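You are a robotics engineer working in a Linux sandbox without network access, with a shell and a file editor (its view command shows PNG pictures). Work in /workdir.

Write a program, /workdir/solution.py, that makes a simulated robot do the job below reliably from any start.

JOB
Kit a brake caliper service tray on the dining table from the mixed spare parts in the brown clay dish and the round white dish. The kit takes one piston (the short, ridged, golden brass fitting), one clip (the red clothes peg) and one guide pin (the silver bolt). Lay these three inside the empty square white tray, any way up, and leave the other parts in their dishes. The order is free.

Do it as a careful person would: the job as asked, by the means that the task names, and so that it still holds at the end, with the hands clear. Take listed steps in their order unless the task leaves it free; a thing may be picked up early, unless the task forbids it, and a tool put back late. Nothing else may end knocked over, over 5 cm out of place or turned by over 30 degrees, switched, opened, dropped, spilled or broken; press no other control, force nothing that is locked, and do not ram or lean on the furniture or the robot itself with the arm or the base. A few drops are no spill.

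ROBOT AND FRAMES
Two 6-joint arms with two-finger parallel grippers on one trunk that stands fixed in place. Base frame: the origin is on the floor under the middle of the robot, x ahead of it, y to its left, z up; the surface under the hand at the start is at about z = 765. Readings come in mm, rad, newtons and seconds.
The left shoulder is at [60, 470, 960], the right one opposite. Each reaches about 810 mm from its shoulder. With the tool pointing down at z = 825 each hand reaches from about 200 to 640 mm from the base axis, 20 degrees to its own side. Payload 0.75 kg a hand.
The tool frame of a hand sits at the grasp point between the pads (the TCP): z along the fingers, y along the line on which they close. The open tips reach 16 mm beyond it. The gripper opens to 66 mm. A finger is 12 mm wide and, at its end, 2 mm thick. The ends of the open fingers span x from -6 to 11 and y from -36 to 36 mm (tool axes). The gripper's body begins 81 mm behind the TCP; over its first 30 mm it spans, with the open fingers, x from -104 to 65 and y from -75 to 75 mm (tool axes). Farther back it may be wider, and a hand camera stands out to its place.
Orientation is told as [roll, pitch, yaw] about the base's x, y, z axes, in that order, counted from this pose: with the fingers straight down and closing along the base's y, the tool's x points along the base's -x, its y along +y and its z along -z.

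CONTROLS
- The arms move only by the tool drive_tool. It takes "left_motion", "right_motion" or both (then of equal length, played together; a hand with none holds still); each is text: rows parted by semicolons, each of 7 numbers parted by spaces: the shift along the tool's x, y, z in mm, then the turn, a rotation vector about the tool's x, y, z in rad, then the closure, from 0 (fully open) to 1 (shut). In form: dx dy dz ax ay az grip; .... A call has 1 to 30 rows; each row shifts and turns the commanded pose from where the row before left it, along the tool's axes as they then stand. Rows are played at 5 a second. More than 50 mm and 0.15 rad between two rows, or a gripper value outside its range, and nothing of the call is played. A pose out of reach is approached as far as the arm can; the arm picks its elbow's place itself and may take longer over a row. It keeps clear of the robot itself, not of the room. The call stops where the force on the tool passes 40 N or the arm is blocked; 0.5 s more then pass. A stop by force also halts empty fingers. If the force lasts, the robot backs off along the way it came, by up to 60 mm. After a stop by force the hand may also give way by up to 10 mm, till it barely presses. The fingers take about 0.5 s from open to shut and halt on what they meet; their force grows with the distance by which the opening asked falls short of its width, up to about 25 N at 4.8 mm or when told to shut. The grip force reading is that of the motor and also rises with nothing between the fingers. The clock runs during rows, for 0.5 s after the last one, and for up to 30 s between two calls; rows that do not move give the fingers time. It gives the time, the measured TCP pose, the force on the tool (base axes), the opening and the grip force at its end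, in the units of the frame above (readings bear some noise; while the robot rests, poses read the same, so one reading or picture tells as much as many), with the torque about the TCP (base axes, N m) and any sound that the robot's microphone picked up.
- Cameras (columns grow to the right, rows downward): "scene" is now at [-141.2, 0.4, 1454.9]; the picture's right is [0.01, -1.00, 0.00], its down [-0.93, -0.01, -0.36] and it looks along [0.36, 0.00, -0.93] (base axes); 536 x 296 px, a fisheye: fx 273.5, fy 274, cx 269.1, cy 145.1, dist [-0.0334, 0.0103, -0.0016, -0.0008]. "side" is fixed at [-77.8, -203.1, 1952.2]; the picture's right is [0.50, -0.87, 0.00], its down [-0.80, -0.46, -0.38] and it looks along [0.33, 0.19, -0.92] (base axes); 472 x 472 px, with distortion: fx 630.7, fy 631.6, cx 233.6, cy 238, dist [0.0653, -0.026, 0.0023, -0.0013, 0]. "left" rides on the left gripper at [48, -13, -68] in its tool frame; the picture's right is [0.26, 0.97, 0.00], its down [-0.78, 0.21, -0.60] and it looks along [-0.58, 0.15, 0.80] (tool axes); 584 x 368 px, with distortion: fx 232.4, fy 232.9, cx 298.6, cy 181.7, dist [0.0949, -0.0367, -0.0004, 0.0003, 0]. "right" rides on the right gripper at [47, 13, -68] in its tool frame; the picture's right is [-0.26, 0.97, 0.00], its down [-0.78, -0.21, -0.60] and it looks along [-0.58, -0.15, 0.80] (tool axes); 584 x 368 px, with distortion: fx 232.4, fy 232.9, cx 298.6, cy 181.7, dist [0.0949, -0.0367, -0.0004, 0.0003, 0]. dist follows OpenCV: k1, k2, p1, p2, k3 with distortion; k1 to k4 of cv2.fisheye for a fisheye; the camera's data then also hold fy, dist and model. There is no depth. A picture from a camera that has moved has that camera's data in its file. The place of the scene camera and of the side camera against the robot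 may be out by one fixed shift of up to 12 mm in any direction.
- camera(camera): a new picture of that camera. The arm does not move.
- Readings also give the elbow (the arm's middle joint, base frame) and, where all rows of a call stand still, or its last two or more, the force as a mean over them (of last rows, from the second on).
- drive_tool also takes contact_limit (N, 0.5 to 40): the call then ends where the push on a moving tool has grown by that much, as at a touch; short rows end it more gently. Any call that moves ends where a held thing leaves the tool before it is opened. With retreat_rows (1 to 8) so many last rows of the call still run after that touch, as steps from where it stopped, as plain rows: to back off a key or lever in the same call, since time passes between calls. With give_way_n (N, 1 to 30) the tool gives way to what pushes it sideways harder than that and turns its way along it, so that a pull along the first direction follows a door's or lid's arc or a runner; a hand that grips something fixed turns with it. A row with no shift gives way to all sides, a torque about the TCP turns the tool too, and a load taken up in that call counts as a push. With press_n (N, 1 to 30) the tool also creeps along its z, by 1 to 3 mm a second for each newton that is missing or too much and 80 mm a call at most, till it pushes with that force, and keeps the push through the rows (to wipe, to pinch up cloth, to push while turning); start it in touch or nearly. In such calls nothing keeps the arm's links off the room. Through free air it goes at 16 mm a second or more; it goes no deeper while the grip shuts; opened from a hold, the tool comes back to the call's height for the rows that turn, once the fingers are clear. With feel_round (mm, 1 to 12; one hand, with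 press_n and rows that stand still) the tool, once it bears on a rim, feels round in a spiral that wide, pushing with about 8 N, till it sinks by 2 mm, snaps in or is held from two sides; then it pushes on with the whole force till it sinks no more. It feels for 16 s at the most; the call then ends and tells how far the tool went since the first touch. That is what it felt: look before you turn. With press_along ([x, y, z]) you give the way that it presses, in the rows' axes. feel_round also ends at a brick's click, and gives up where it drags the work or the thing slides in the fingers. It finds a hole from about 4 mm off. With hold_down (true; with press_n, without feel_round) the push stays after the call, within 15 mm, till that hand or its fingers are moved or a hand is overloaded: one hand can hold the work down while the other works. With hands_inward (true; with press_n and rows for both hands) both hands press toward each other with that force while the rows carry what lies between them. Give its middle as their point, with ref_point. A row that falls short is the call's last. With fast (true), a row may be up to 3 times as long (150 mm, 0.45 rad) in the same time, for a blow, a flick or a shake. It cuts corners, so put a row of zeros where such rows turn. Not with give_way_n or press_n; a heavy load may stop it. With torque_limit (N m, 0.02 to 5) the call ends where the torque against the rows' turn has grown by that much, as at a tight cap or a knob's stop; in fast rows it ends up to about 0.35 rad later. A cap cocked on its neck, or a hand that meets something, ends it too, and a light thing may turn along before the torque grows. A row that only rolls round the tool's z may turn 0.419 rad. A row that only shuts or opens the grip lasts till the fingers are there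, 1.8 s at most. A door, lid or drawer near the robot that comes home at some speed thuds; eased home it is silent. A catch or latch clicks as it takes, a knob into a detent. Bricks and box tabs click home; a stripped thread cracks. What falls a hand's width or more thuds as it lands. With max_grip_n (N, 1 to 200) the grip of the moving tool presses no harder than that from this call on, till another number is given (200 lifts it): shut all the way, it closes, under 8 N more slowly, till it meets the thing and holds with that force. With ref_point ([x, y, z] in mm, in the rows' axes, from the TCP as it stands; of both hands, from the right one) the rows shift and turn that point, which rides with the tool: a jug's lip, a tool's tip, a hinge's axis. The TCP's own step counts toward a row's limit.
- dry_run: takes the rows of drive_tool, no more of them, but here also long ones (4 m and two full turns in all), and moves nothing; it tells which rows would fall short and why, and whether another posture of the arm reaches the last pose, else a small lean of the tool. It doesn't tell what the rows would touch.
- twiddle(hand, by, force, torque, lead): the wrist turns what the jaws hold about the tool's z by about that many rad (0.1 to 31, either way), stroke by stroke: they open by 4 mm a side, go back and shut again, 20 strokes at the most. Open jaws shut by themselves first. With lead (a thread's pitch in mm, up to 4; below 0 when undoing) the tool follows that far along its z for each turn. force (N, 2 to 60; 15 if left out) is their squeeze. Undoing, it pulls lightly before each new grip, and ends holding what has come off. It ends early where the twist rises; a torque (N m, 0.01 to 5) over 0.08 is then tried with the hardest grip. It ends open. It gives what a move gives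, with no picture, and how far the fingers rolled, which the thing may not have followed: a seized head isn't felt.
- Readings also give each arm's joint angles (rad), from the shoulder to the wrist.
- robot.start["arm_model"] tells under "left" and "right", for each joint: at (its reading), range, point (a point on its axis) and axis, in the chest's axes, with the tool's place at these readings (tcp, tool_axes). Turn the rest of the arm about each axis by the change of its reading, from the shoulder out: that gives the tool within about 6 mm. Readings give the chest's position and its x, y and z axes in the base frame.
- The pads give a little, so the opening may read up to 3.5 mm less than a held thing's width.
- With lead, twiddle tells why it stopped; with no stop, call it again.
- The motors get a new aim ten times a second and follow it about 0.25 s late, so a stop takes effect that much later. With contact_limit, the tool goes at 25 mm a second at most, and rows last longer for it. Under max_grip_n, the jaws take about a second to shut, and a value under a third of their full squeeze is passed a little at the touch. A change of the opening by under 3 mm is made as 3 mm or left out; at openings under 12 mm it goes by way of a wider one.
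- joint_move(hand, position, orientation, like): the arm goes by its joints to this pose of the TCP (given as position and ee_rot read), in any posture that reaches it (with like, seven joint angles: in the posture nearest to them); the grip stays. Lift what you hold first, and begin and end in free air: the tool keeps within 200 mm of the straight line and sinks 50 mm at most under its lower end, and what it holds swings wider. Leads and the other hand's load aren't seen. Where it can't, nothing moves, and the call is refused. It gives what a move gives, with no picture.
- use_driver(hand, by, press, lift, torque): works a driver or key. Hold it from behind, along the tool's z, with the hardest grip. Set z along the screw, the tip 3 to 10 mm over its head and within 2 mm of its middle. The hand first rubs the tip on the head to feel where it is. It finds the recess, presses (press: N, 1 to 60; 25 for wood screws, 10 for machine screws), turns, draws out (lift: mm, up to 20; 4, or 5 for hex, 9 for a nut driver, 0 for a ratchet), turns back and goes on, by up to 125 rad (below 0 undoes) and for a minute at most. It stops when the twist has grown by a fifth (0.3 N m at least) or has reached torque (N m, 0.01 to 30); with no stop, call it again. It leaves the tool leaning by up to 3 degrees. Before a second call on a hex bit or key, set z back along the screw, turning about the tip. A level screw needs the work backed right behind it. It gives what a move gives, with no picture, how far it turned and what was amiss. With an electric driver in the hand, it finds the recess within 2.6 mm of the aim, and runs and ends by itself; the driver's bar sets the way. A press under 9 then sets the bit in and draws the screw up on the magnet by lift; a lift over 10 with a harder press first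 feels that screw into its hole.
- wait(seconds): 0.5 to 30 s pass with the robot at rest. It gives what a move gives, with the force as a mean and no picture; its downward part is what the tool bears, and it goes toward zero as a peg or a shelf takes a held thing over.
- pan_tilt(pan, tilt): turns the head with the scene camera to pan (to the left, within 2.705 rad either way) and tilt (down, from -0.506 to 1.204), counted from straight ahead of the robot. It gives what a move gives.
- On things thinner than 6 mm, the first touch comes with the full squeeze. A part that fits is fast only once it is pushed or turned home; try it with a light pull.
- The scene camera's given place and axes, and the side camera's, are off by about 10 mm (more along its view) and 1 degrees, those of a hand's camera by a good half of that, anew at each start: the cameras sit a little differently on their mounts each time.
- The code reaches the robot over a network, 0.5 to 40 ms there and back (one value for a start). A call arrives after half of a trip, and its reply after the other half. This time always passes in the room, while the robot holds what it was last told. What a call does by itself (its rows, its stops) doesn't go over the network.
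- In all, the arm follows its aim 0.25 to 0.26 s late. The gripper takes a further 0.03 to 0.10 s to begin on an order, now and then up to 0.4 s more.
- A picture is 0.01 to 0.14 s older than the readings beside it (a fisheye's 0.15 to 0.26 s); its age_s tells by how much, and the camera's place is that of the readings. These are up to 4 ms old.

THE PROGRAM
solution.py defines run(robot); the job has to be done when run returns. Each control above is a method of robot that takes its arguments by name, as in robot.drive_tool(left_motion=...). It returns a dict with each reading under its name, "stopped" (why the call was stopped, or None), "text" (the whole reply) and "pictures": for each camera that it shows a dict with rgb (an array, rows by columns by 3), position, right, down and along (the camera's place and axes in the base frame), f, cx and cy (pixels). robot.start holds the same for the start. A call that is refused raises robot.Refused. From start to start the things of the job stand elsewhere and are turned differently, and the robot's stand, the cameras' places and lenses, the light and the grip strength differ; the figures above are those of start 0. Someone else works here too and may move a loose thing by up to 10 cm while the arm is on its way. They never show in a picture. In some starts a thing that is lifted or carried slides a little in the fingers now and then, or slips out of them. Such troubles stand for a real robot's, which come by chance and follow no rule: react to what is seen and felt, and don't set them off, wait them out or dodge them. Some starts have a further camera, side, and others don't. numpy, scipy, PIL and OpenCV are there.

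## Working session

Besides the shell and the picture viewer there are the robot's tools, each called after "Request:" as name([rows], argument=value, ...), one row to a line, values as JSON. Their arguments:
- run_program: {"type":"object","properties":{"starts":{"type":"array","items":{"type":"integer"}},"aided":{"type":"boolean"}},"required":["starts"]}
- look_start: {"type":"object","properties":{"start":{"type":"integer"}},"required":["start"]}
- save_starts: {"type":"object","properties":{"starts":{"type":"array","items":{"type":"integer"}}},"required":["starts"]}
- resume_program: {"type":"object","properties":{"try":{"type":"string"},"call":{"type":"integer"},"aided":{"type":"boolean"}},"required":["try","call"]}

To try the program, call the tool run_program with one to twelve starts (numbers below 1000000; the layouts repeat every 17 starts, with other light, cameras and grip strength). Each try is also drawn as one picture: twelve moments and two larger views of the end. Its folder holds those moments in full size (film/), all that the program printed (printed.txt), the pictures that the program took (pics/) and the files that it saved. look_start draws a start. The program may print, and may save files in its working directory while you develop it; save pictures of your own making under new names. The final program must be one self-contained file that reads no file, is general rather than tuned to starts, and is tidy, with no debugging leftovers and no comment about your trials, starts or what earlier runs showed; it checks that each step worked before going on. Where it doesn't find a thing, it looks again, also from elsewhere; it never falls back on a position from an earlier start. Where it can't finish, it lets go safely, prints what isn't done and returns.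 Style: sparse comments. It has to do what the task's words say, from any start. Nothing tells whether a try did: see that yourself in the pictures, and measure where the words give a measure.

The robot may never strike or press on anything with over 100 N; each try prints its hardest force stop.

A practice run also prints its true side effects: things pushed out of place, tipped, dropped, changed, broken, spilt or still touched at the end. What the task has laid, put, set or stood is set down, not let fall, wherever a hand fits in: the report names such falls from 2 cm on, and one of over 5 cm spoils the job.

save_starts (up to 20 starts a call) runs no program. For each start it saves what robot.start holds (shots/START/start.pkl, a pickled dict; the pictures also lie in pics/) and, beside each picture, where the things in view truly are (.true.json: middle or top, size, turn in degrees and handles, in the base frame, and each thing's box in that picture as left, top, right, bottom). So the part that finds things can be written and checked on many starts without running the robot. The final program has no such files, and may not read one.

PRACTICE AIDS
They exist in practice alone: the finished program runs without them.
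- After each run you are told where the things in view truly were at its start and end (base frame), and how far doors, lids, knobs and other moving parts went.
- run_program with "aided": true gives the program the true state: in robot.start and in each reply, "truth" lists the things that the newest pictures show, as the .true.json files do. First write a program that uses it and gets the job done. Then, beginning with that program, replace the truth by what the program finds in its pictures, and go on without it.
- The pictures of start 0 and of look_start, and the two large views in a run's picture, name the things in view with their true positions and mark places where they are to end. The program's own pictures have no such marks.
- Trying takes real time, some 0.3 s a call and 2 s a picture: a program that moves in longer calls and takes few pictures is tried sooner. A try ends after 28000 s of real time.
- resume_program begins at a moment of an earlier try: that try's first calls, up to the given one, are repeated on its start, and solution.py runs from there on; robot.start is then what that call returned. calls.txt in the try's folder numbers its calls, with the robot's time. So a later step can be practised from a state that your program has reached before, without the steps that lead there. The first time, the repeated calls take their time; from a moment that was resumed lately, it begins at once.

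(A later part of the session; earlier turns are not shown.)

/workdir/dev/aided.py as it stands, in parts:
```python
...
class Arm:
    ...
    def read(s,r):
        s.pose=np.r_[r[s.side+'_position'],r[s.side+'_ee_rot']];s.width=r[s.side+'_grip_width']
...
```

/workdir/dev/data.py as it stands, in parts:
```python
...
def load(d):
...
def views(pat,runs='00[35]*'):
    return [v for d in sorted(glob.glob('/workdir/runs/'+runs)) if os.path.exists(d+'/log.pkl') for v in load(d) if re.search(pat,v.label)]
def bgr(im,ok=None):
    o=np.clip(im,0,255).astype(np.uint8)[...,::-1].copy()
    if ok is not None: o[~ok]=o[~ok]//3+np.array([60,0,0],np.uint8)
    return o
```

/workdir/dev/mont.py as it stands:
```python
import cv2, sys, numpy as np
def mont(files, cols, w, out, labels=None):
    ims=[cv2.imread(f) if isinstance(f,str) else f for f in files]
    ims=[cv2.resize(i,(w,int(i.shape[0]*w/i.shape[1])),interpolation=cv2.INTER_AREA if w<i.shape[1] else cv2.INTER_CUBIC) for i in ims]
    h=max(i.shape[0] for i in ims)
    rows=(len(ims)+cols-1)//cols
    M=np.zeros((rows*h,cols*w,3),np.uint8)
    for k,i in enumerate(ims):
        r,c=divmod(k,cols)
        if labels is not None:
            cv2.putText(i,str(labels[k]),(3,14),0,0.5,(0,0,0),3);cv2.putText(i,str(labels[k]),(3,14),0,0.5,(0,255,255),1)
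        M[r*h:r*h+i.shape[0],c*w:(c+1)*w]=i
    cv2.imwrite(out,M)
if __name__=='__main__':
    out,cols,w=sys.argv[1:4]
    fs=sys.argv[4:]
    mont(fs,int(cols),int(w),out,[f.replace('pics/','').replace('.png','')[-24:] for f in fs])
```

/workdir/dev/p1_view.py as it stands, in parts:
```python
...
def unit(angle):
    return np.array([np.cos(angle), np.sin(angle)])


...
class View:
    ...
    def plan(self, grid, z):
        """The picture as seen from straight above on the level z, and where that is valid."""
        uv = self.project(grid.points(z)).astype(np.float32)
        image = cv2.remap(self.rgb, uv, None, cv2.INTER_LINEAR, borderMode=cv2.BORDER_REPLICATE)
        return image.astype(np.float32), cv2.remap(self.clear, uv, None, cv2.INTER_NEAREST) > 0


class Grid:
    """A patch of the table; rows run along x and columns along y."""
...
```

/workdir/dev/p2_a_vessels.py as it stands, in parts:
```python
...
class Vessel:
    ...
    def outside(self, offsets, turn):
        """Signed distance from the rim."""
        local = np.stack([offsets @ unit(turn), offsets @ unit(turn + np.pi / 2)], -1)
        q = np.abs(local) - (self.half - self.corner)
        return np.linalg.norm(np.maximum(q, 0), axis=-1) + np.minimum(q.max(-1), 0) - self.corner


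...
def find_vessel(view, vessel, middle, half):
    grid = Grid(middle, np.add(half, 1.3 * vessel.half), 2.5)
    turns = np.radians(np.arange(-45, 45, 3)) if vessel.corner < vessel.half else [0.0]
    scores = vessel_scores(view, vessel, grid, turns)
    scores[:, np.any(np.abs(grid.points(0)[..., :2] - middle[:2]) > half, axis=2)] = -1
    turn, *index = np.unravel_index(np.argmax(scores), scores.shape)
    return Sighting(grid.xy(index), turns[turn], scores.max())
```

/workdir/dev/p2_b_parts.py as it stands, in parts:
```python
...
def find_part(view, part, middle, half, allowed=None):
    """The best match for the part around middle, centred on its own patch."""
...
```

View /workdir/dev/m.png

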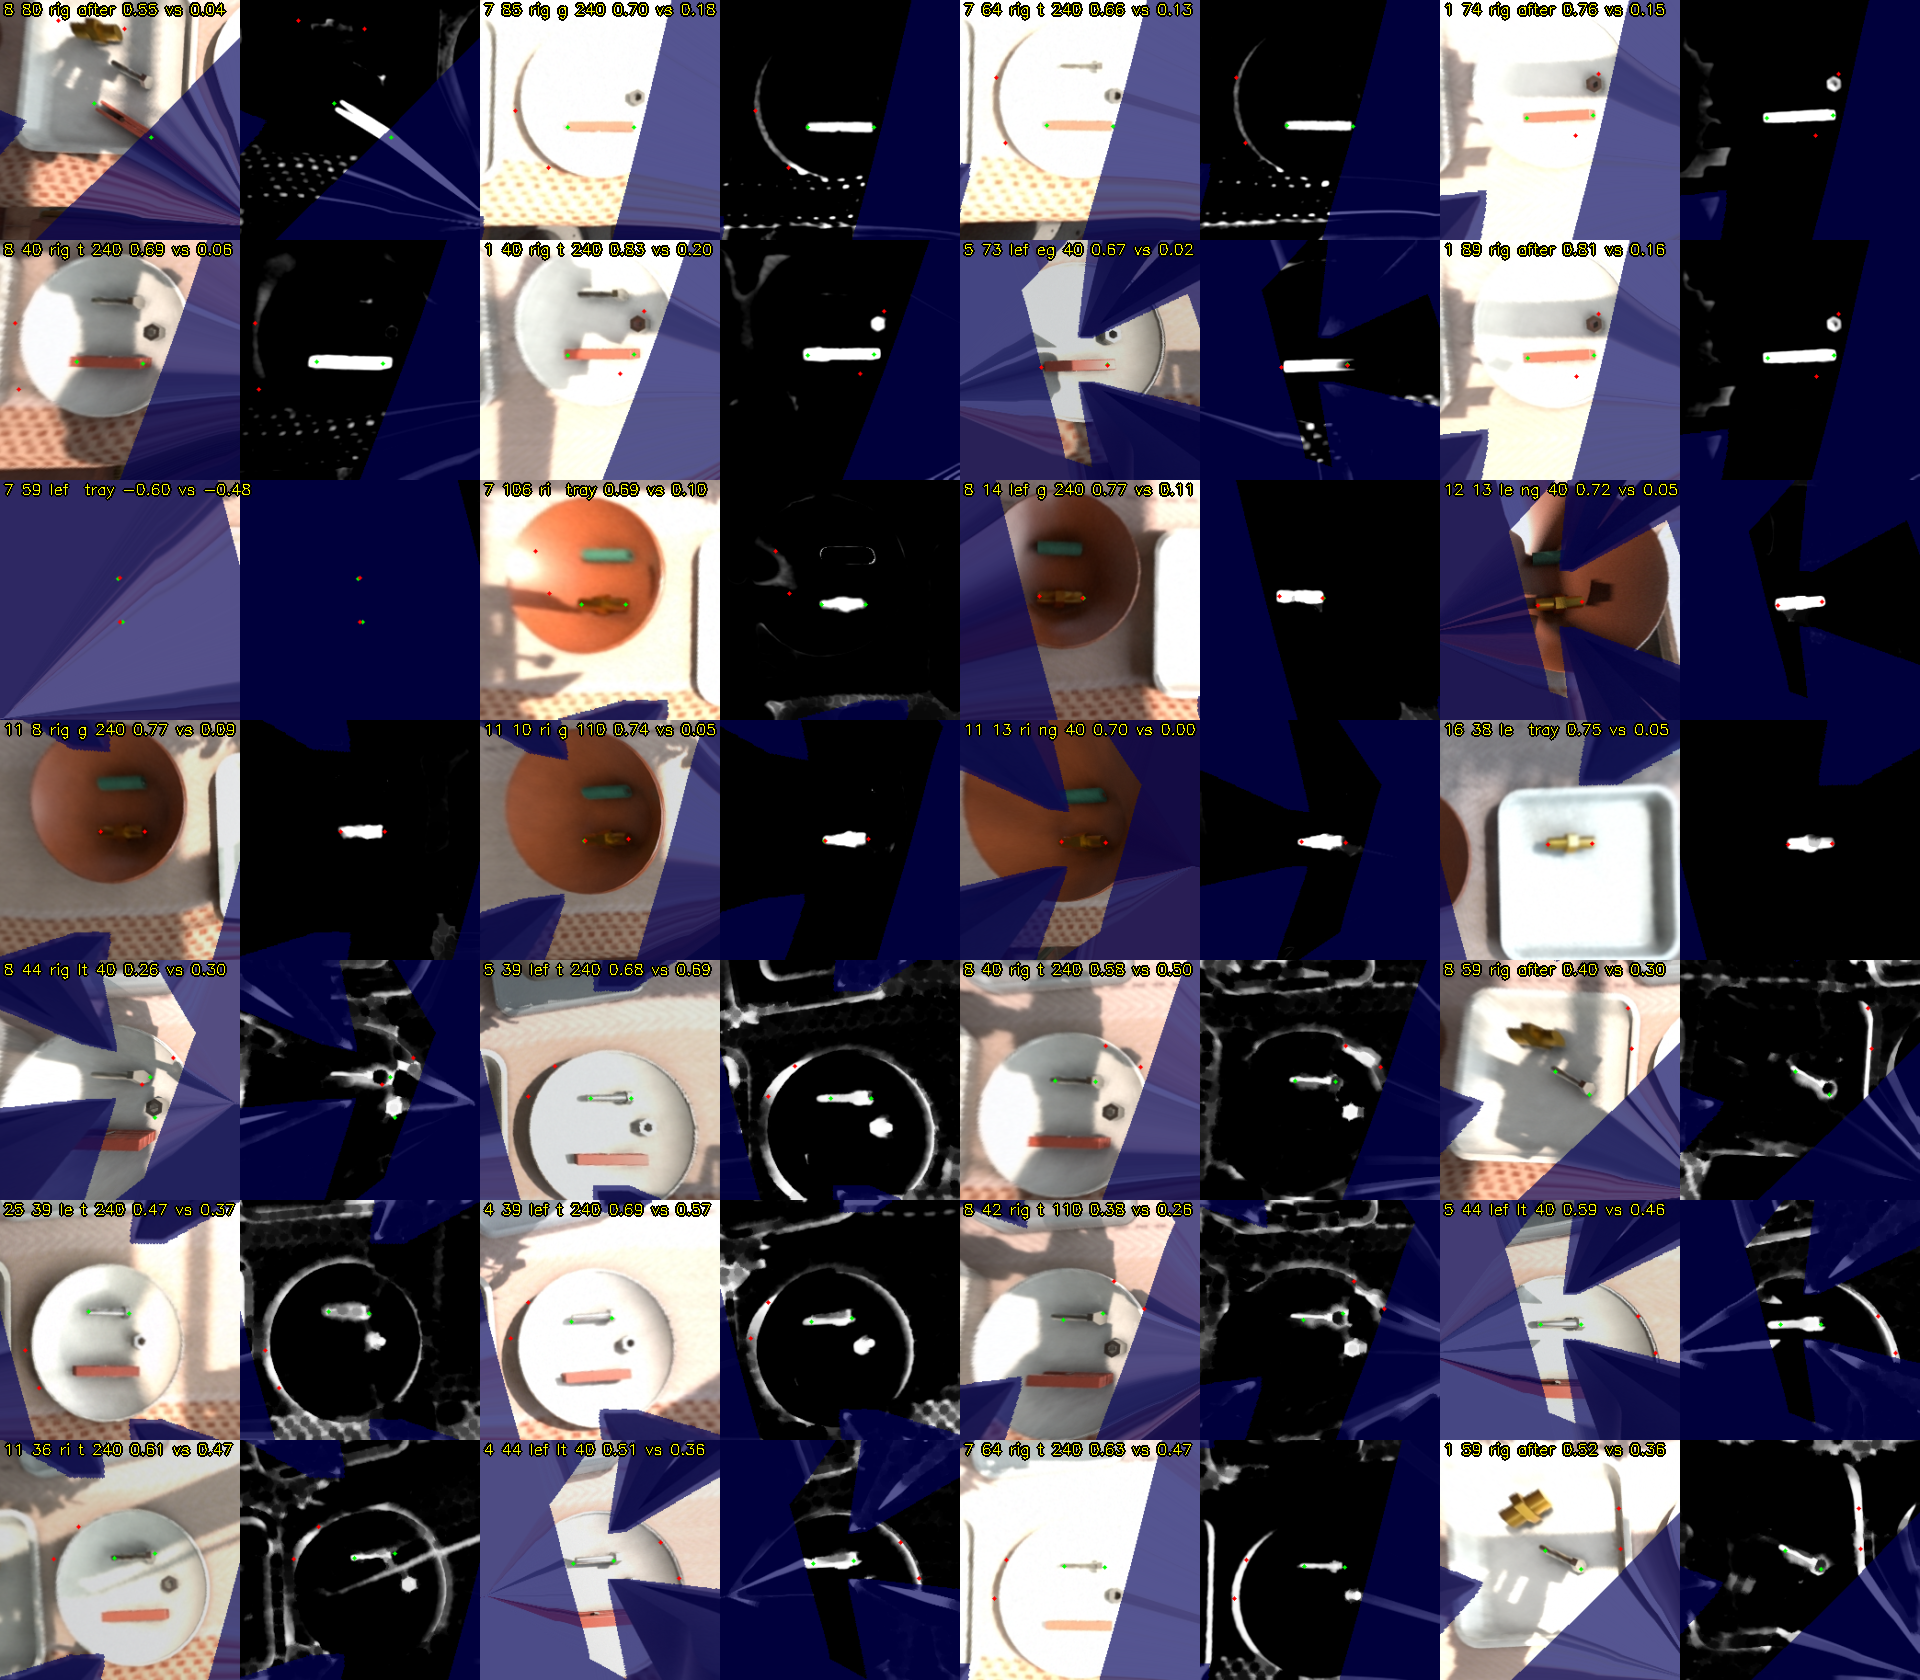

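```bash
cd /workdir/dev; cat > tb.py <<'E'
exec(open('/workdir/dev/data.py').read())
R=[];D=[]
for v in views('(left|right) (coach bolt 240|clothes peg 240|hose coupling 240|survey tray|final tray|.* after)','005*'):
    n,ves=('enamel tray',TRAY) if 'tray' in v.tag or 'after' in v.tag else ('saucer dish',WHITE_DISH) if 'hose' not in v.tag else ('clay casserole dish',CLAY_DISH)
    c=np.array(v.truth[n]['centre'][:2]);s=find_vessel(v,ves,c,50)
    if ves is not TRAY: D.append((ves.name,s.score))
    if ves is CLAY_DISH: continue
    t=np.array(v.truth['coach bolt']['centre'][:2])+s.xy-c
    B=find_part(v,PIN,s.xy,110,lambda p:(ves.outside(p-s.xy,s.turn)<-(22 if ves is TRAY else 14))&(np.linalg.norm(p-t,axis=-1)>28))
    g=Grid(s.xy,130,1);I,ok=v.plan(g,779);im=bgr(I,ok);E=bgr(np.dstack([PIN.looks(I)*255]*3),ok)
    for k in(-1,1):
        p=(B.xy-s.xy+130+k*unit(B.turn)*22)[::-1];cv2.circle(E,tuple(int(x) for x in p),2,(0,0,255),-1)
    R.append((B.score,v.label,np.hstack([im[::-1,::-1],E[::-1,::-1]])))
R.sort(key=lambda r:-r[0]);print(len(R),np.array([r[0] for r in R[:20]]))
for k in('clay dish','white dish'): print(k,np.sort([s for n,s in D if n==k]))
mont([r[-1] for r in R[:8]],4,480,'m.png',[f'{r[1][4:]} {r[0]:.2f}' for r in R[:8]])
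E
python tb.py; python - <<'E'
import pickle,numpy as np,collections
T=collections.defaultdict(dict)
for k,nm in(('ho','hose coupling'),('co','coach bolt'),('cl','clothes peg')):
    for r in pickle.load(open('/workdir/dev/res_%s.pkl'%k,'rb')):
        l=r[5].split()
        if l[0].startswith('005') and nm in r[5] and l[-1]!='after': T[l[0][4:]][k,l[-1]]=(l[2][0],r[3],r[4])
for s,d in T.items():
    print(s.ljust(3),' | '.join(d[k,'240'][0]+' '+' '.join('(%3.0f,%3.0f)'%tuple(d[k,t][1]) for t in('240','110','40'))+'%3.0f'%d[k,'40'][2] for k in('ho','co','cl')))
E
```

```text
100 [0.56 0.52 0.4  0.36 0.35 0.35 0.34 0.34 0.34 0.33 0.33 0.32 0.32 0.31 0.3  0.29 0.29 0.29 0.29 0.28]
clay dish [0.37 0.37 0.48 0.48 0.49 0.49 0.51 0.56 0.56 0.64 0.66 0.74]
white dish [0.56 0.57 0.71 0.71 0.72 0.77 0.78 0.8  0.83 0.85 0.86 0.88 0.91 0.93 0.98 0.99 0.99 1.   1.   1.01 1.01 1.02 1.06 1.07]
10  l (  4, -2) (  3, -5) (  1, -6)  0 | r ( -0,  1) (  1,  1) ( -0,  3)  3 | r ( -1,  1) (  0,  3) (  0,  3)  0
11  r (  9, -3) (  1, -7) ( -2, -3) -1 | r (  5,-16) (  6,-11) (  3, -5)  5 | r (  5,-14) (  5, -7) (  2, -1)  4
12  l (-17,-10) (-11, -5) ( -3,  1)  4 | r (  5,  0) (  3,  4) ( -1,  8)  6 | r (  3,  4) (  1,  5) ( -1,  3) -3
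16  l (  2,-13) (  0,-11) ( -0, -8)  3 | r ( -5, -1) ( -4, -1) ( -1, -0) -9 | r ( -4, -2) ( -2, -1) ( -1, -2) -3
18  l ( -0,  3) (  0,  1) (  0, -2) -3 | r (  3,  2) (  3,  3) (  4,  3) -6 | r (  1,  2) (  2,  1) (  1, -0) -0
2   l ( -5,  7) ( -2,  3) (  0, -0) -1 | r ( -5, 12) ( -1,  8) ( -1,  4)  2 | r ( -8, 13) ( -4, 10) ( -2,  8)  3
25  l ( -8, 22) ( -3,  9) ( -1, -0) -4 | l (  9, 12) (  8,  9) (  3,  2) -3 | l (  9, 12) (  9,  8) (  4,  3) -2
3   l ( -6, -7) ( -4, -4) ( -1, -3) -1 | r ( -5, 11) ( -2,  6) ( -0,  3) -2 | r ( -8, 11) ( -4,  8) ( -1,  4) -3
4   l (  2,  1) ( -0, -1) (  1, -6)  5 | l (  0,  9) ( -2,  6) ( -2,  7)  4 | l (  3,  9) (  1,  6) (  1,  5)  3
5   l ( -6,-20) ( -5,-14) ( -2, -5)  3 | l (-20,-12) (-10, -5) ( -5, -1)  0 | l (-20, -7) (-12, -2) ( -6,  7)  2
6   l (  0,  1) (  3, -2) (  1, -8)-10 | r (  5,-18) (  4,-13) (  4,-10)  2 | r (  5,-19) (  4,-15) (  3, -7)  1
9   l (  1,  7) (  2,  4) (  2,  0) -4 | r ( -2, -2) (  0, -1) ( -0, -0)  2 | r ( -1, -1) (  0,  1) (  0,  2)  2
```

View /workdir/dev/m.png

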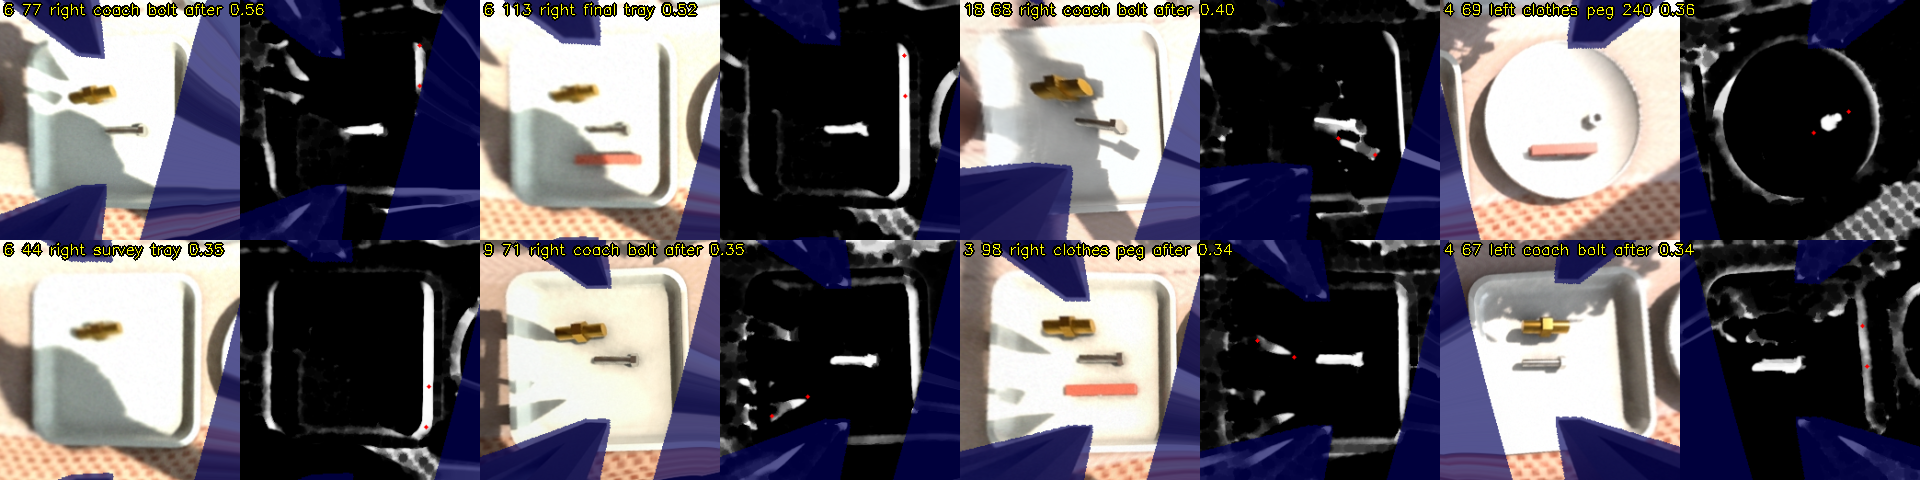

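```bash
cd /workdir/dev; python - <<'E'
import pickle,glob,numpy as np
np.set_printoptions(suppress=True,precision=1,linewidth=200)
for d in sorted(glob.glob('/workdir/runs/00[35]*')):
    st,L=pickle.load(open(d+'/log.pkl','rb'));p=None
    for i,e in enumerate(L):
        t=e['truth'].get('basil plant')
        if not t: continue
        c=np.r_[t['centre'],t.get('yaw',0)]
        if p is not None and np.abs(c-p).max()>0.6:
            s=e['state'];h='left' if s['left_position'][1]<440 else 'right'
            print(d[-11:],i,e['tag'],c-p,h,np.array(s[h+'_position'])-[*c[:2],0],np.degrees(s[h+'_ee_rot']))
        p=c
print(t)
e=L[20];print(e['call'],e['reply'].get('text'))
print(st.keys())
E
```

```text
/003_start7 71 coach bolt held close [-1.  0.  0.  0.] right [-183.2  -45.4  791.4] [-0.4 -0.4 89.8]
/003_start7 80 coach bolt held over [1. 0. 0. 0.] right [-215.5  134.7  791. ] [-1.2 -0.6 89.8]
/003_start7 92 clothes peg held close [ 0. -1.  0.  0.] right [-243.1  -40.4  787.2] [-1.6 -1.4 90.7]
/003_start7 100 clothes peg held over [0. 1. 0. 0.] right [-250.7  140.   787. ] [-2.  -1.9 89.8]
/003_start7 101 clothes peg held over [ 0. -1.  0.  0.] right [-250.2  140.6  787. ] [-2.1 -1.8 89.9]
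/003_start8 30 hose coupling held over [-1.  0.  0.  0.] left [-174.2  173.3  797.3] [  1.    0.3 -90.1]
/003_start8 56 coach bolt held over [1. 0. 0. 0.] right [-221.9  121.   796.4] [  0.2 -38.6  62.6]
/003_start8 66 descend [-1.  0.  0.  0.] right [-236.1  -42.1  790. ] [  0.4 -33.1  88.3]
005_start10 53 descend [-1.  0.  0.  0.] right [-182.9  -46.3  792.9] [-3.7 -9.6 90.1]
005_start10 54 descend [1. 0. 0. 0.] right [-184.1  -45.9  791.7] [-4.  -9.8 90.2]
005_start10 55 descend [1. 0. 0. 0.] right [-184.9  -45.6  791.3] [ -4.3 -10.   90.3]
005_start10 56 descend [-1.  0.  0.  0.] right [-188.1  -47.4  792.2] [-3.4 -9.6 90.3]
005_start10 69 coach bolt held over [-1.  0.  0.  0.] right [-229.4  135.7  795.2] [-12.3 -18.5  90. ]
005_start10 70 coach bolt held away [1. 0. 0. 0.] right [-235.8  127.8  809.1] [-10.7 -16.   89.6]
005_start10 84 descend [1. 0. 0. 0.] right [-252.4  -47.1  788.2] [-3.9 -6.5 91.2]
005_start10 85 descend [0. 1. 0. 0.] right [-252.   -47.9  788.3] [-4.2 -6.8 91.2]
005_start10 86 descend [-1.  0.  0.  0.] right [-253.8  -49.8  788.4] [-3.5 -6.3 91.2]
005_start10 87 clothes peg held close [ 0. -1.  0.  0.] right [-254.7  -49.6  787.6] [-3.2 -6.1 91.2]
005_start10 88 clothes peg held close [0. 1. 0. 0.] right [-257.6  -52.9  820.9] [-1.3 -4.9 91.2]
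005_start10 100 clothes peg held over [0. 1. 0. 0.] right [-262.7  134.7  791.5] [ -9.8 -12.6  90. ]
005_start10 101 clothes peg held away [ 0. -1.  0.  0.] right [-270.3  128.5  804.6] [ -7.7 -10.   89.6]
005_start11 47 coach bolt held close [-1.  0.  0.  0.] right [-190.5  -49.2  827.3] [ 4.1  0.8 90.2]
005_start11 53 coach bolt held over [1. 0. 0. 0.] right [-221.1  136.3  794.2] [-0.4  0.2 90.1]
005_start11 54 coach bolt held over [-1.  0.  0.  0.] right [-221.3  136.6  791.9] [-0.5  0.1 90.1]
005_start11 55 coach bolt held over [1. 0. 0. 0.] right [-221.7  137.1  790.8] [-0.6  0.  90.1]
005_start11 89 clothes peg held over [0. 1. 0. 0.] right [-257.4  137.   784.9] [-0.6  0.3 89.9]
005_start11 90 clothes peg held away [-1. -1.  0.  0.] right [-261.4  131.4  810.1] [ 0.7  2.1 89.9]
005_start12 65 coach bolt held over [-1.  0.  0.  0.] right [-220.1  136.8  789.6] [-0.4  0.3 89.9]
005_start12 78 descend [0. 1. 0. 0.] right [-250.1  -49.2  788.1] [ 2.2 -0.4 89.9]
005_start12 80 descend [1. 0. 0. 0.] right [-249.7  -47.9  786.7] [ 1.7 -0.9 89.9]
005_start12 82 clothes peg held close [-1.  0.  0.  0.] right [-252.   -50.5  787. ] [ 2.6 -0.1 90. ]
005_start12 83 clothes peg held close [ 1. -1.  0.  0.] right [-255.2  -51.5  825.7] [ 4.1  1.3 90.2]
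005_start12 91 clothes peg held over [0. 1. 0. 0.] right [-255.8  136.9  787.8] [-0.6  0.  90. ]
005_start12 92 clothes peg held over [-1.  0.  0.  0.] right [-255.   137.3  786.3] [-0.8 -0.3 89.9]
005_start16 32 hose coupling held over [-1.  0.  0.  0.] left [-185.2  168.3  790.3] [  3.1  -6.5 -89.7]
005_start16 33 hose coupling held over [1. 0. 0. 0.] left [-187.4  169.4  790.2] [  2.8  -6.2 -89.7]
005_start16 34 hose coupling held away [-1.  0.  0.  0.] left [-192.3  174.4  806.7] [  1.1  -4.7 -89.6]
005_start16 51 descend [1. 0. 0. 0.] right [-186.7  -47.2  791.6] [-3.5 -9.3 90.2]
005_start18 52 descend [-1.  0.  0.  0.] right [-185.7  -48.5  791. ] [ -6.4 -15.6  90. ]
005_start18 53 descend [1. 0. 0. 0.] right [-185.7  -47.6  790.6] [ -6.9 -15.9  90.2]
005_start18 54 descend [-1.  1.  0.  0.] right [-187.4  -48.9  790.2] [ -6.2 -15.6  90.1]
005_start18 67 coach bolt held away [-1.  0.  0.  0.] right [-252.6   90.7  871.5] [-16.2 -28.8  89.2]
005_start18 78 descend [1. 0. 0. 0.] right [-248.5  -48.8  792.1] [ -3.4 -12.7  91.1]
005_start18 79 descend [ 0. -1.  0.  0.] right [-249.5  -48.7  788.6] [ -3.4 -12.7  91.1]
005_start18 81 descend [0. 1. 0. 0.] right [-247.8  -48.5  788.7] [ -3.7 -13.3  91. ]
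005_start18 83 clothes peg held close [ 0. -1.  0.  0.] right [-250.4  -50.4  788.2] [ -2.9 -12.6  91. ]
005_start18 92 clothes peg held over [0. 1. 0. 0.] right [-257.2  148.2  795. ] [-15.9 -24.9  90.4]
005_start18 94 clothes peg held over [ 0. -1.  0.  0.] right [-257.9  149.1  789.7] [-16.3 -25.1  90.7]
005_start18 96 clothes peg held over [0. 1. 0. 0.] right [-258.2  148.6  789.7] [-16.7 -25.7  90.7]
/005_start2 63 coach bolt held over [-1.  0.  0.  0.] right [-232.2  142.6  797.3] [ -3.2 -12.3  89.9]
/005_start2 64 coach bolt held over [1. 0. 0. 0.] right [-233.4  143.2  795.5] [ -3.4 -12.8  89.9]
/005_start2 66 coach bolt held over [-1.  0.  0.  0.] right [-234.3  140.3  794.5] [ -3.2 -12.4  90. ]
/005_start2 67 coach bolt held over [1. 1. 0. 0.] right [-237.   136.3  790.2] [ -2.8 -11.8  90. ]
/005_start2 80 descend [-1.  0.  0.  0.] right [-250.5  -43.8  787.4] [-0.3 -3.8 84. ]
/005_start2 98 clothes peg held away [-1.  0.  0.  0.] right [-271.7  131.4  806.3] [-2.  -4.  89.8]
/005_start2 99 clothes peg held away [1. 0. 0. 0.] right [-276.   109.9  890.2] [-2.5 -4.8 89.9]
/005_start2 100 clothes peg after [-1.  0.  0.  0.] right [-275.   109.9  890.2] [-2.5 -4.8 89.9]
/005_start2 101 go [1. 0. 0. 0.] right [-265.2   62.7  992.8] [ 1.  -1.3 89.9]
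005_start25 34 hose coupling held over [1. 1. 0. 0.] left [-186.4  166.6  786.1] [  0.6  -0.2 -89.7]
005_start25 35 hose coupling held away [-1. -1.  0.  0.] left [-194.4  171.8  810.5] [ -1.5   1.4 -89.8]
005_start25 61 coach bolt held over [-1.  1.  0.  0.] left [-226.2  168.   792.8] [  0.3   0.  -90.2]
005_start25 73 descend [ 1. -1.  0.  0.] left [-255.2  -47.5  792.3] [ -2.3   0.  -91.2]
005_start25 76 descend [0. 1. 0. 0.] left [-254.   -49.8  788.4] [ -2.   -0.6 -91.1]
/005_start3 63 coach bolt held over [1. 1. 0. 0.] right [-220.9  133.5  792.9] [-6.6 -9.8 90.2]
/005_start3 64 coach bolt held over [-1. -2.  0.  0.] right [-220.2  135.7  792.9] [ -6.8 -10.1  90.2]
/005_start3 65 coach bolt held over [0. 1. 0. 0.] right [-221.2  133.3  793. ] [-6.6 -9.9 90.1]
/005_start3 83 clothes peg held close [-1.  0.  0.  0.] right [-252.2  -49.4  788.5] [ 0.  -3.6 91.3]
/005_start3 84 clothes peg held close [1. 0. 0. 0.] right [-254.4  -52.1  820.3] [ 1.8 -2.  91. ]
/005_start4 51 descend [0. 1. 3. 0.] left [-186.6  -48.2  788. ] [  0.7 -15.4 -90.4]
/005_start4 52 coach bolt held close [-2. -1. -3. -1.] left [-187.6  -45.6  787.1] [  0.1 -14.8 -90.3]
/005_start4 79 descend [1. 0. 0. 0.] left [-244.5  -46.9  788. ] [ -2.4  -6.3 -91.9]
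/005_start4 80 descend [-1.  0.  0.  0.] left [-243.8  -46.4  788.2] [ -2.5  -6.2 -91.9]
/005_start4 96 clothes peg held away [1. 0. 0. 0.] left [-269.3  176.3  813.7] [ -1.    1.3 -89.9]
/005_start5 19 descend [0. 1. 0. 0.] left [-205.1  351.5  786.4] [ -1.5  -0.4 -90.1]
/005_start5 20 descend [ 0. -1.  0.  0.] left [-208.8  353.4  786.7] [ -2.5  -0.2 -90.1]
/005_start5 21 hose coupling held close [-1.  0.  0.  0.] left [-209.   353.8  787.1] [ -2.7  -0.1 -90. ]
/005_start5 35 hose coupling held away [1. 0. 0. 0.] left [-192.9  175.1  813.4] [ -1.    1.4 -89.7]
/005_start5 47 descend [-1.  0.  0.  0.] left [-184.2  -47.5  792.9] [  0.9  -5.8 -89.8]
/005_start5 61 coach bolt held over [1. 0. 0. 0.] left [-225.   167.5  789.7] [  1.5  -0.6 -89.8]
/005_start5 63 coach bolt held over [ 1. -1.  0.  0.] left [-230.9  172.   789.3] [  0.3   0.5 -89.8]
/005_start5 64 coach bolt held away [-1.  0.  0.  0.] left [-235.8  177.4  818.2] [ -0.9   1.7 -89.7]
/005_start5 65 coach bolt held away [1. 0. 0. 0.] left [-236.3  193.9  899.2] [ -0.8   1.4 -89.8]
/005_start5 67 go [-1.  1.  0.  0.] left [-281.7   22.2  973.1] [  0.5   0.6 -90. ]
/005_start5 68 clothes peg 240 [ 0. -1.  0.  0.] left [-281.7   23.2  973.1] [  0.5   0.6 -90. ]
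/005_start5 69 go [0. 1. 0. 0.] left [-246.8  -32.3  896.1] [ -2.5   0.7 -90. ]
/005_start5 76 descend [ 0. -1.  0.  0.] left [-254.1  -45.   789.9] [ -2.2   0.2 -90. ]
/005_start5 77 descend [0. 1. 0. 0.] left [-253.8  -46.4  789.9] [ -2.1   0.1 -90.1]
/005_start5 79 clothes peg held close [ 0. -1.  0.  0.] left [-254.8  -44.4  789.7] [ -2.5   0.3 -90. ]
/005_start5 80 clothes peg held close [0. 1. 0. 0.] left [-256.5  -39.   813.8] [ -3.8   2.7 -90.1]
/005_start6 33 hose coupling held over [0. 1. 0. 0.] left [-185.1  166.5  784.4] [  0.9  -0.4 -89.6]
/005_start6 36 hose coupling held over [-1.  0.  0.  0.] left [-186.1  166.9  784.5] [  0.6  -0.2 -89.8]
/005_start6 37 hose coupling held away [1. 0. 0. 0.] left [-193.1  173.2  805.8] [ -1.    1.6 -89.8]
/005_start6 71 coach bolt held over [-1.  0.  0.  0.] right [-219.1  137.8  785.8] [ -3.6 -12.6  89.9]
/005_start6 72 coach bolt held over [ 1. -1.  0.  0.] right [-219.3  140.   785.3] [ -3.9 -13.   90. ]
/005_start6 73 coach bolt held over [0. 1. 0. 0.] right [-221.4  136.8  784.7] [ -3.4 -12.3  89.9]
/005_start6 74 coach bolt held over [ 0. -1.  0.  0.] right [-222.   136.6  784.2] [ -3.3 -11.8  90. ]
/005_start6 75 coach bolt held away [0. 1. 0. 0.] right [-227.3  128.5  801. ] [-2.  -9.6 89.8]
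/005_start6 91 clothes peg held close [ 0. -1.  0.  0.] right [-253.5  -51.3  784.7] [ 2.8 -5.9 90.8]
/005_start6 92 clothes peg held close [-1.  0.  0.  0.] right [-255.1  -53.7  825.6] [ 3.9 -4.6 90.9]
/005_start6 102 clothes peg held over [1. 0. 0. 0.] right [-253.   139.4  785.7] [-0.6 -9.3 90.3]
/005_start6 104 clothes peg held over [0. 1. 0. 0.] right [-252.7  139.3  782.3] [-0.7 -9.5 90.2]
/005_start9 33 hose coupling held over [-1.  0.  0.  0.] left [-185.3  168.1  784.6] [  0.4  -0.5 -89.7]
/005_start9 34 hose coupling held over [1. 0. 0. 0.] left [-185.3  167.1  784.5] [  0.6  -0.8 -89.7]
/005_start9 66 coach bolt held over [-1.  1.  0.  1.] right [-218.6  138.2  792.3] [-0.9 -1.4 90.1]
/005_start9 69 coach bolt held away [1. 1. 0. 0.] right [-226.1  126.8  809.1] [ 1.2  1.9 90.1]
/005_start9 82 descend [-1.  0.  0.  0.] right [-251.6  -50.8  787.4] [ 2.3 -0.7 90.6]
/005_start9 83 descend [1. 0. 0. 0.] right [-251.8  -49.9  787.3] [ 2.  -0.9 90.6]
/005_start9 85 clothes peg held close [-1.  0.  0.  0.] right [-252.3  -51.6  787.6] [ 2.6 -0.4 90.8]
/005_start9 86 clothes peg held close [1. 0. 0. 0.] right [-256.3  -54.2  827. ] [ 4.3  1.  90.8]
{'name': 'basil plant', 'centre': [592.0, -139.0, 943.0], 'size': [207.0, 204.0, 346.0], 'yaw': -81.0, 'tilt': 0, 'foot_top_z': [770.0, 1116.0]}
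drive_tool t: 23.6
left_position: [383.6, 213.5, 787.7]
left_ee_rot: [-0.049, -0.009, -1.569]
left_force: [5.0, -4.2, -1.1]
left_torque: [-0.07, -0.34, 0.0]
left_grip_width: 50.2
left_gripper_force: 0.3
left_joint angles: [0.653, 0.517, 0.0, 1.803, 0.047, 0.857, -0.949]
left_elbow: [218.8, 349.1, 1190.8]
right_position: [282.7, -460.1, 996.7]
right_ee_rot: [0.012, -0.014, 1.569]
right_force: [11.2, 2.2, 4.3]
right_torque: [-0.11, 0.36, -0.02]
right_grip_width: 65.9
right_gripper_force: 0.1
right_joint angles: [0.031, -0.422, 0.0, 2.199, 0.014, 1.375, -1.541]
right_elbow: [-8.1, -472.1, 1258.1]
left joints allow a turn about the tool's z of: [2.094, -4.014]
chest position: [-0.0, 0.0, 960.0]
chest axes: [[1.0, 0.0, 0.0], [0.0, 1.0, 0.0], [0.0, 0.0, 1.0]]
head pan, tilt: [-0.002, 0.798]
dict_keys(['stopped', 'text', 't', 'left_position', 'left_ee_rot', 'left_force', 'left_torque', 'left_grip_width', 'left_gripper_force', 'left_joint angles', 'left_elbow', 'right_position', 'right_ee_rot', 'right_force', 'right_torque', 'right_grip_width', 'right_gripper_force', 'right_joint angles', 'right_elbow', 'chest position', 'chest axes', 'head pan, tilt', 'truth', 'pictures', 'arm_model'])
```

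```bash
cd /workdir; grep -h -A1 -E "lean" runs/005_start{18,10,11,4,3}/printed.txt | grep lean; sed -n 1,40p runs/005_start6/printed.txt | cut -c1-260
```

```text
hose coupling left lean [ 0. -6.] [  9. -15.]
coach bolt right lean [ -6. -15.] [-18. -30.]
clothes peg right lean [ -3. -12.] [-15. -24.]
hose coupling left lean [ 0. -6.] [ 6. -9.]
coach bolt right lean [-3. -9.] [-12. -18.]
clothes peg right lean [-3. -6.] [ -9. -12.]
hose coupling right lean [  3. -24.] [0. 0.]
coach bolt right lean [3. 0.] [0. 0.]
clothes peg right lean [3. 0.] [0. 0.]
hose coupling left lean [-3.  0.] [0. 0.]
coach bolt left lean [  0. -15.] [0. 0.]
clothes peg left lean [-3. -6.] [0. 0.]
hose coupling left lean [-3.  0.] [0. 0.]
coach bolt right lean [ 0. -6.] [-6. -9.]
clothes peg right lean [ 0. -3.] [-3. -3.]
hose coupling left lean [-3.  0.] [0. 0.]
  settle 1 [-0.2 -0.1 -0.2] bias [-5.1  0.8 -7.9] [-1.1  0.1  0.1]
  touch [(3.6, 7.0), (2.8, 6.8), (2.2, 10.5), (0.3, 18.2), (0.2, 21.5)] at [ 2.5 -2.  -0.8] bias [ -9.2   5.5 -15.6]
   MOVED 20 descend hose coupling [381.0, 285.0, 782.0] -92.0 -> [377.0, 287.0, 782.0] -92.0
   MOVED 20 descend clay casserole dish [405.0, 284.0, 787.0] -92.0 -> [402.0, 287.0, 787.0] -92.0
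   MOVED 20 descend battery cell [436.0, 283.0, 778.0] -92.0 -> [432.0, 285.0, 778.0] -92.0
  width 20.9 20.9 z 848.2
  touch [(3.5, 4.0), (3.1, 4.4), (2.8, 5.4), (4.0, 5.3), (2.7, 9.3), (-0.2, 11.9), (0.4, 15.3)] at [ 2.2 -1.7 -2. ] bias [ -8.1   1.9 -14.5]
   MOVED 36 hose coupling held over enamel tray [370.0, 83.0, 776.0] -91.0 -> [373.0, 84.0, 776.0] -91.0
  now [406.0, 105.0, 781.0] -81.0 0
coach bolt right lean [ 0. -6.] [ -3. -12.]
  settle 1 [ 0.5  0.4 -0.2] bias [ 0.3  2.9 -5.1] [ 0.  -0.1 -0.2]
  touch [(2.2, 5.0), (3.7, 6.3), (3.9, 4.9), (0.9, 8.7), (0.7, 10.7)] at [ 0.9  1.9 -0.3] bias [ -3.7  -3.9 -13.3]
  width 13.0 13.0 z 822.1
  touch [(4.0, 6.1), (4.3, 3.9), (1.6, 4.9), (4.8, 4.8), (2.8, 5.7), (0.1, 8.2), (0.5, 9.1)] at [ 1.2  1.9 -0.5] bias [ -5.5  -2.8 -16. ]
  now [365.0, 72.0, 777.0] -90.0 0
clothes peg right lean [ 3. -6.] [ 0. -9.]
  settle 1 [-1.4 -0.3  0.3] bias [-4.  -0.5 -8.2] [ 0.8  0.7 -0.1]
  touch [(4.8, 6.0), (3.4, 6.4), (1.3, 9.3), (0.7, 13.2)] at [-0.3  0.1 -0.9] bias [ -0.9  -0.1 -12.3]
  width 10.4 10.4 z 825.6
   MOVED 106 clothes peg held over hose coupling [407.0, 108.0, 781.0] -81.0 -> [409.0, 110.0, 781.0] -82.0
  touch [(3.4, 5.3), (3.2, 4.7), (3.0, 4.7), (3.8, 4.9), (3.4, 5.2), (1.9, 8.1), (1.5, 8.3), (1.1, 10.1), (-0.1, 11.1)] at [ 1.8  2.8 -4.6] bias [ -5.   -3.6 -18.9]
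   MOVED 107 clothes peg held over hose coupling [409.0, 110.0, 781.0] -82.0 -> [407.0, 108.0, 781.0] -81.0
  now [332.0, 72.0, 773.0] -90.0 0
```

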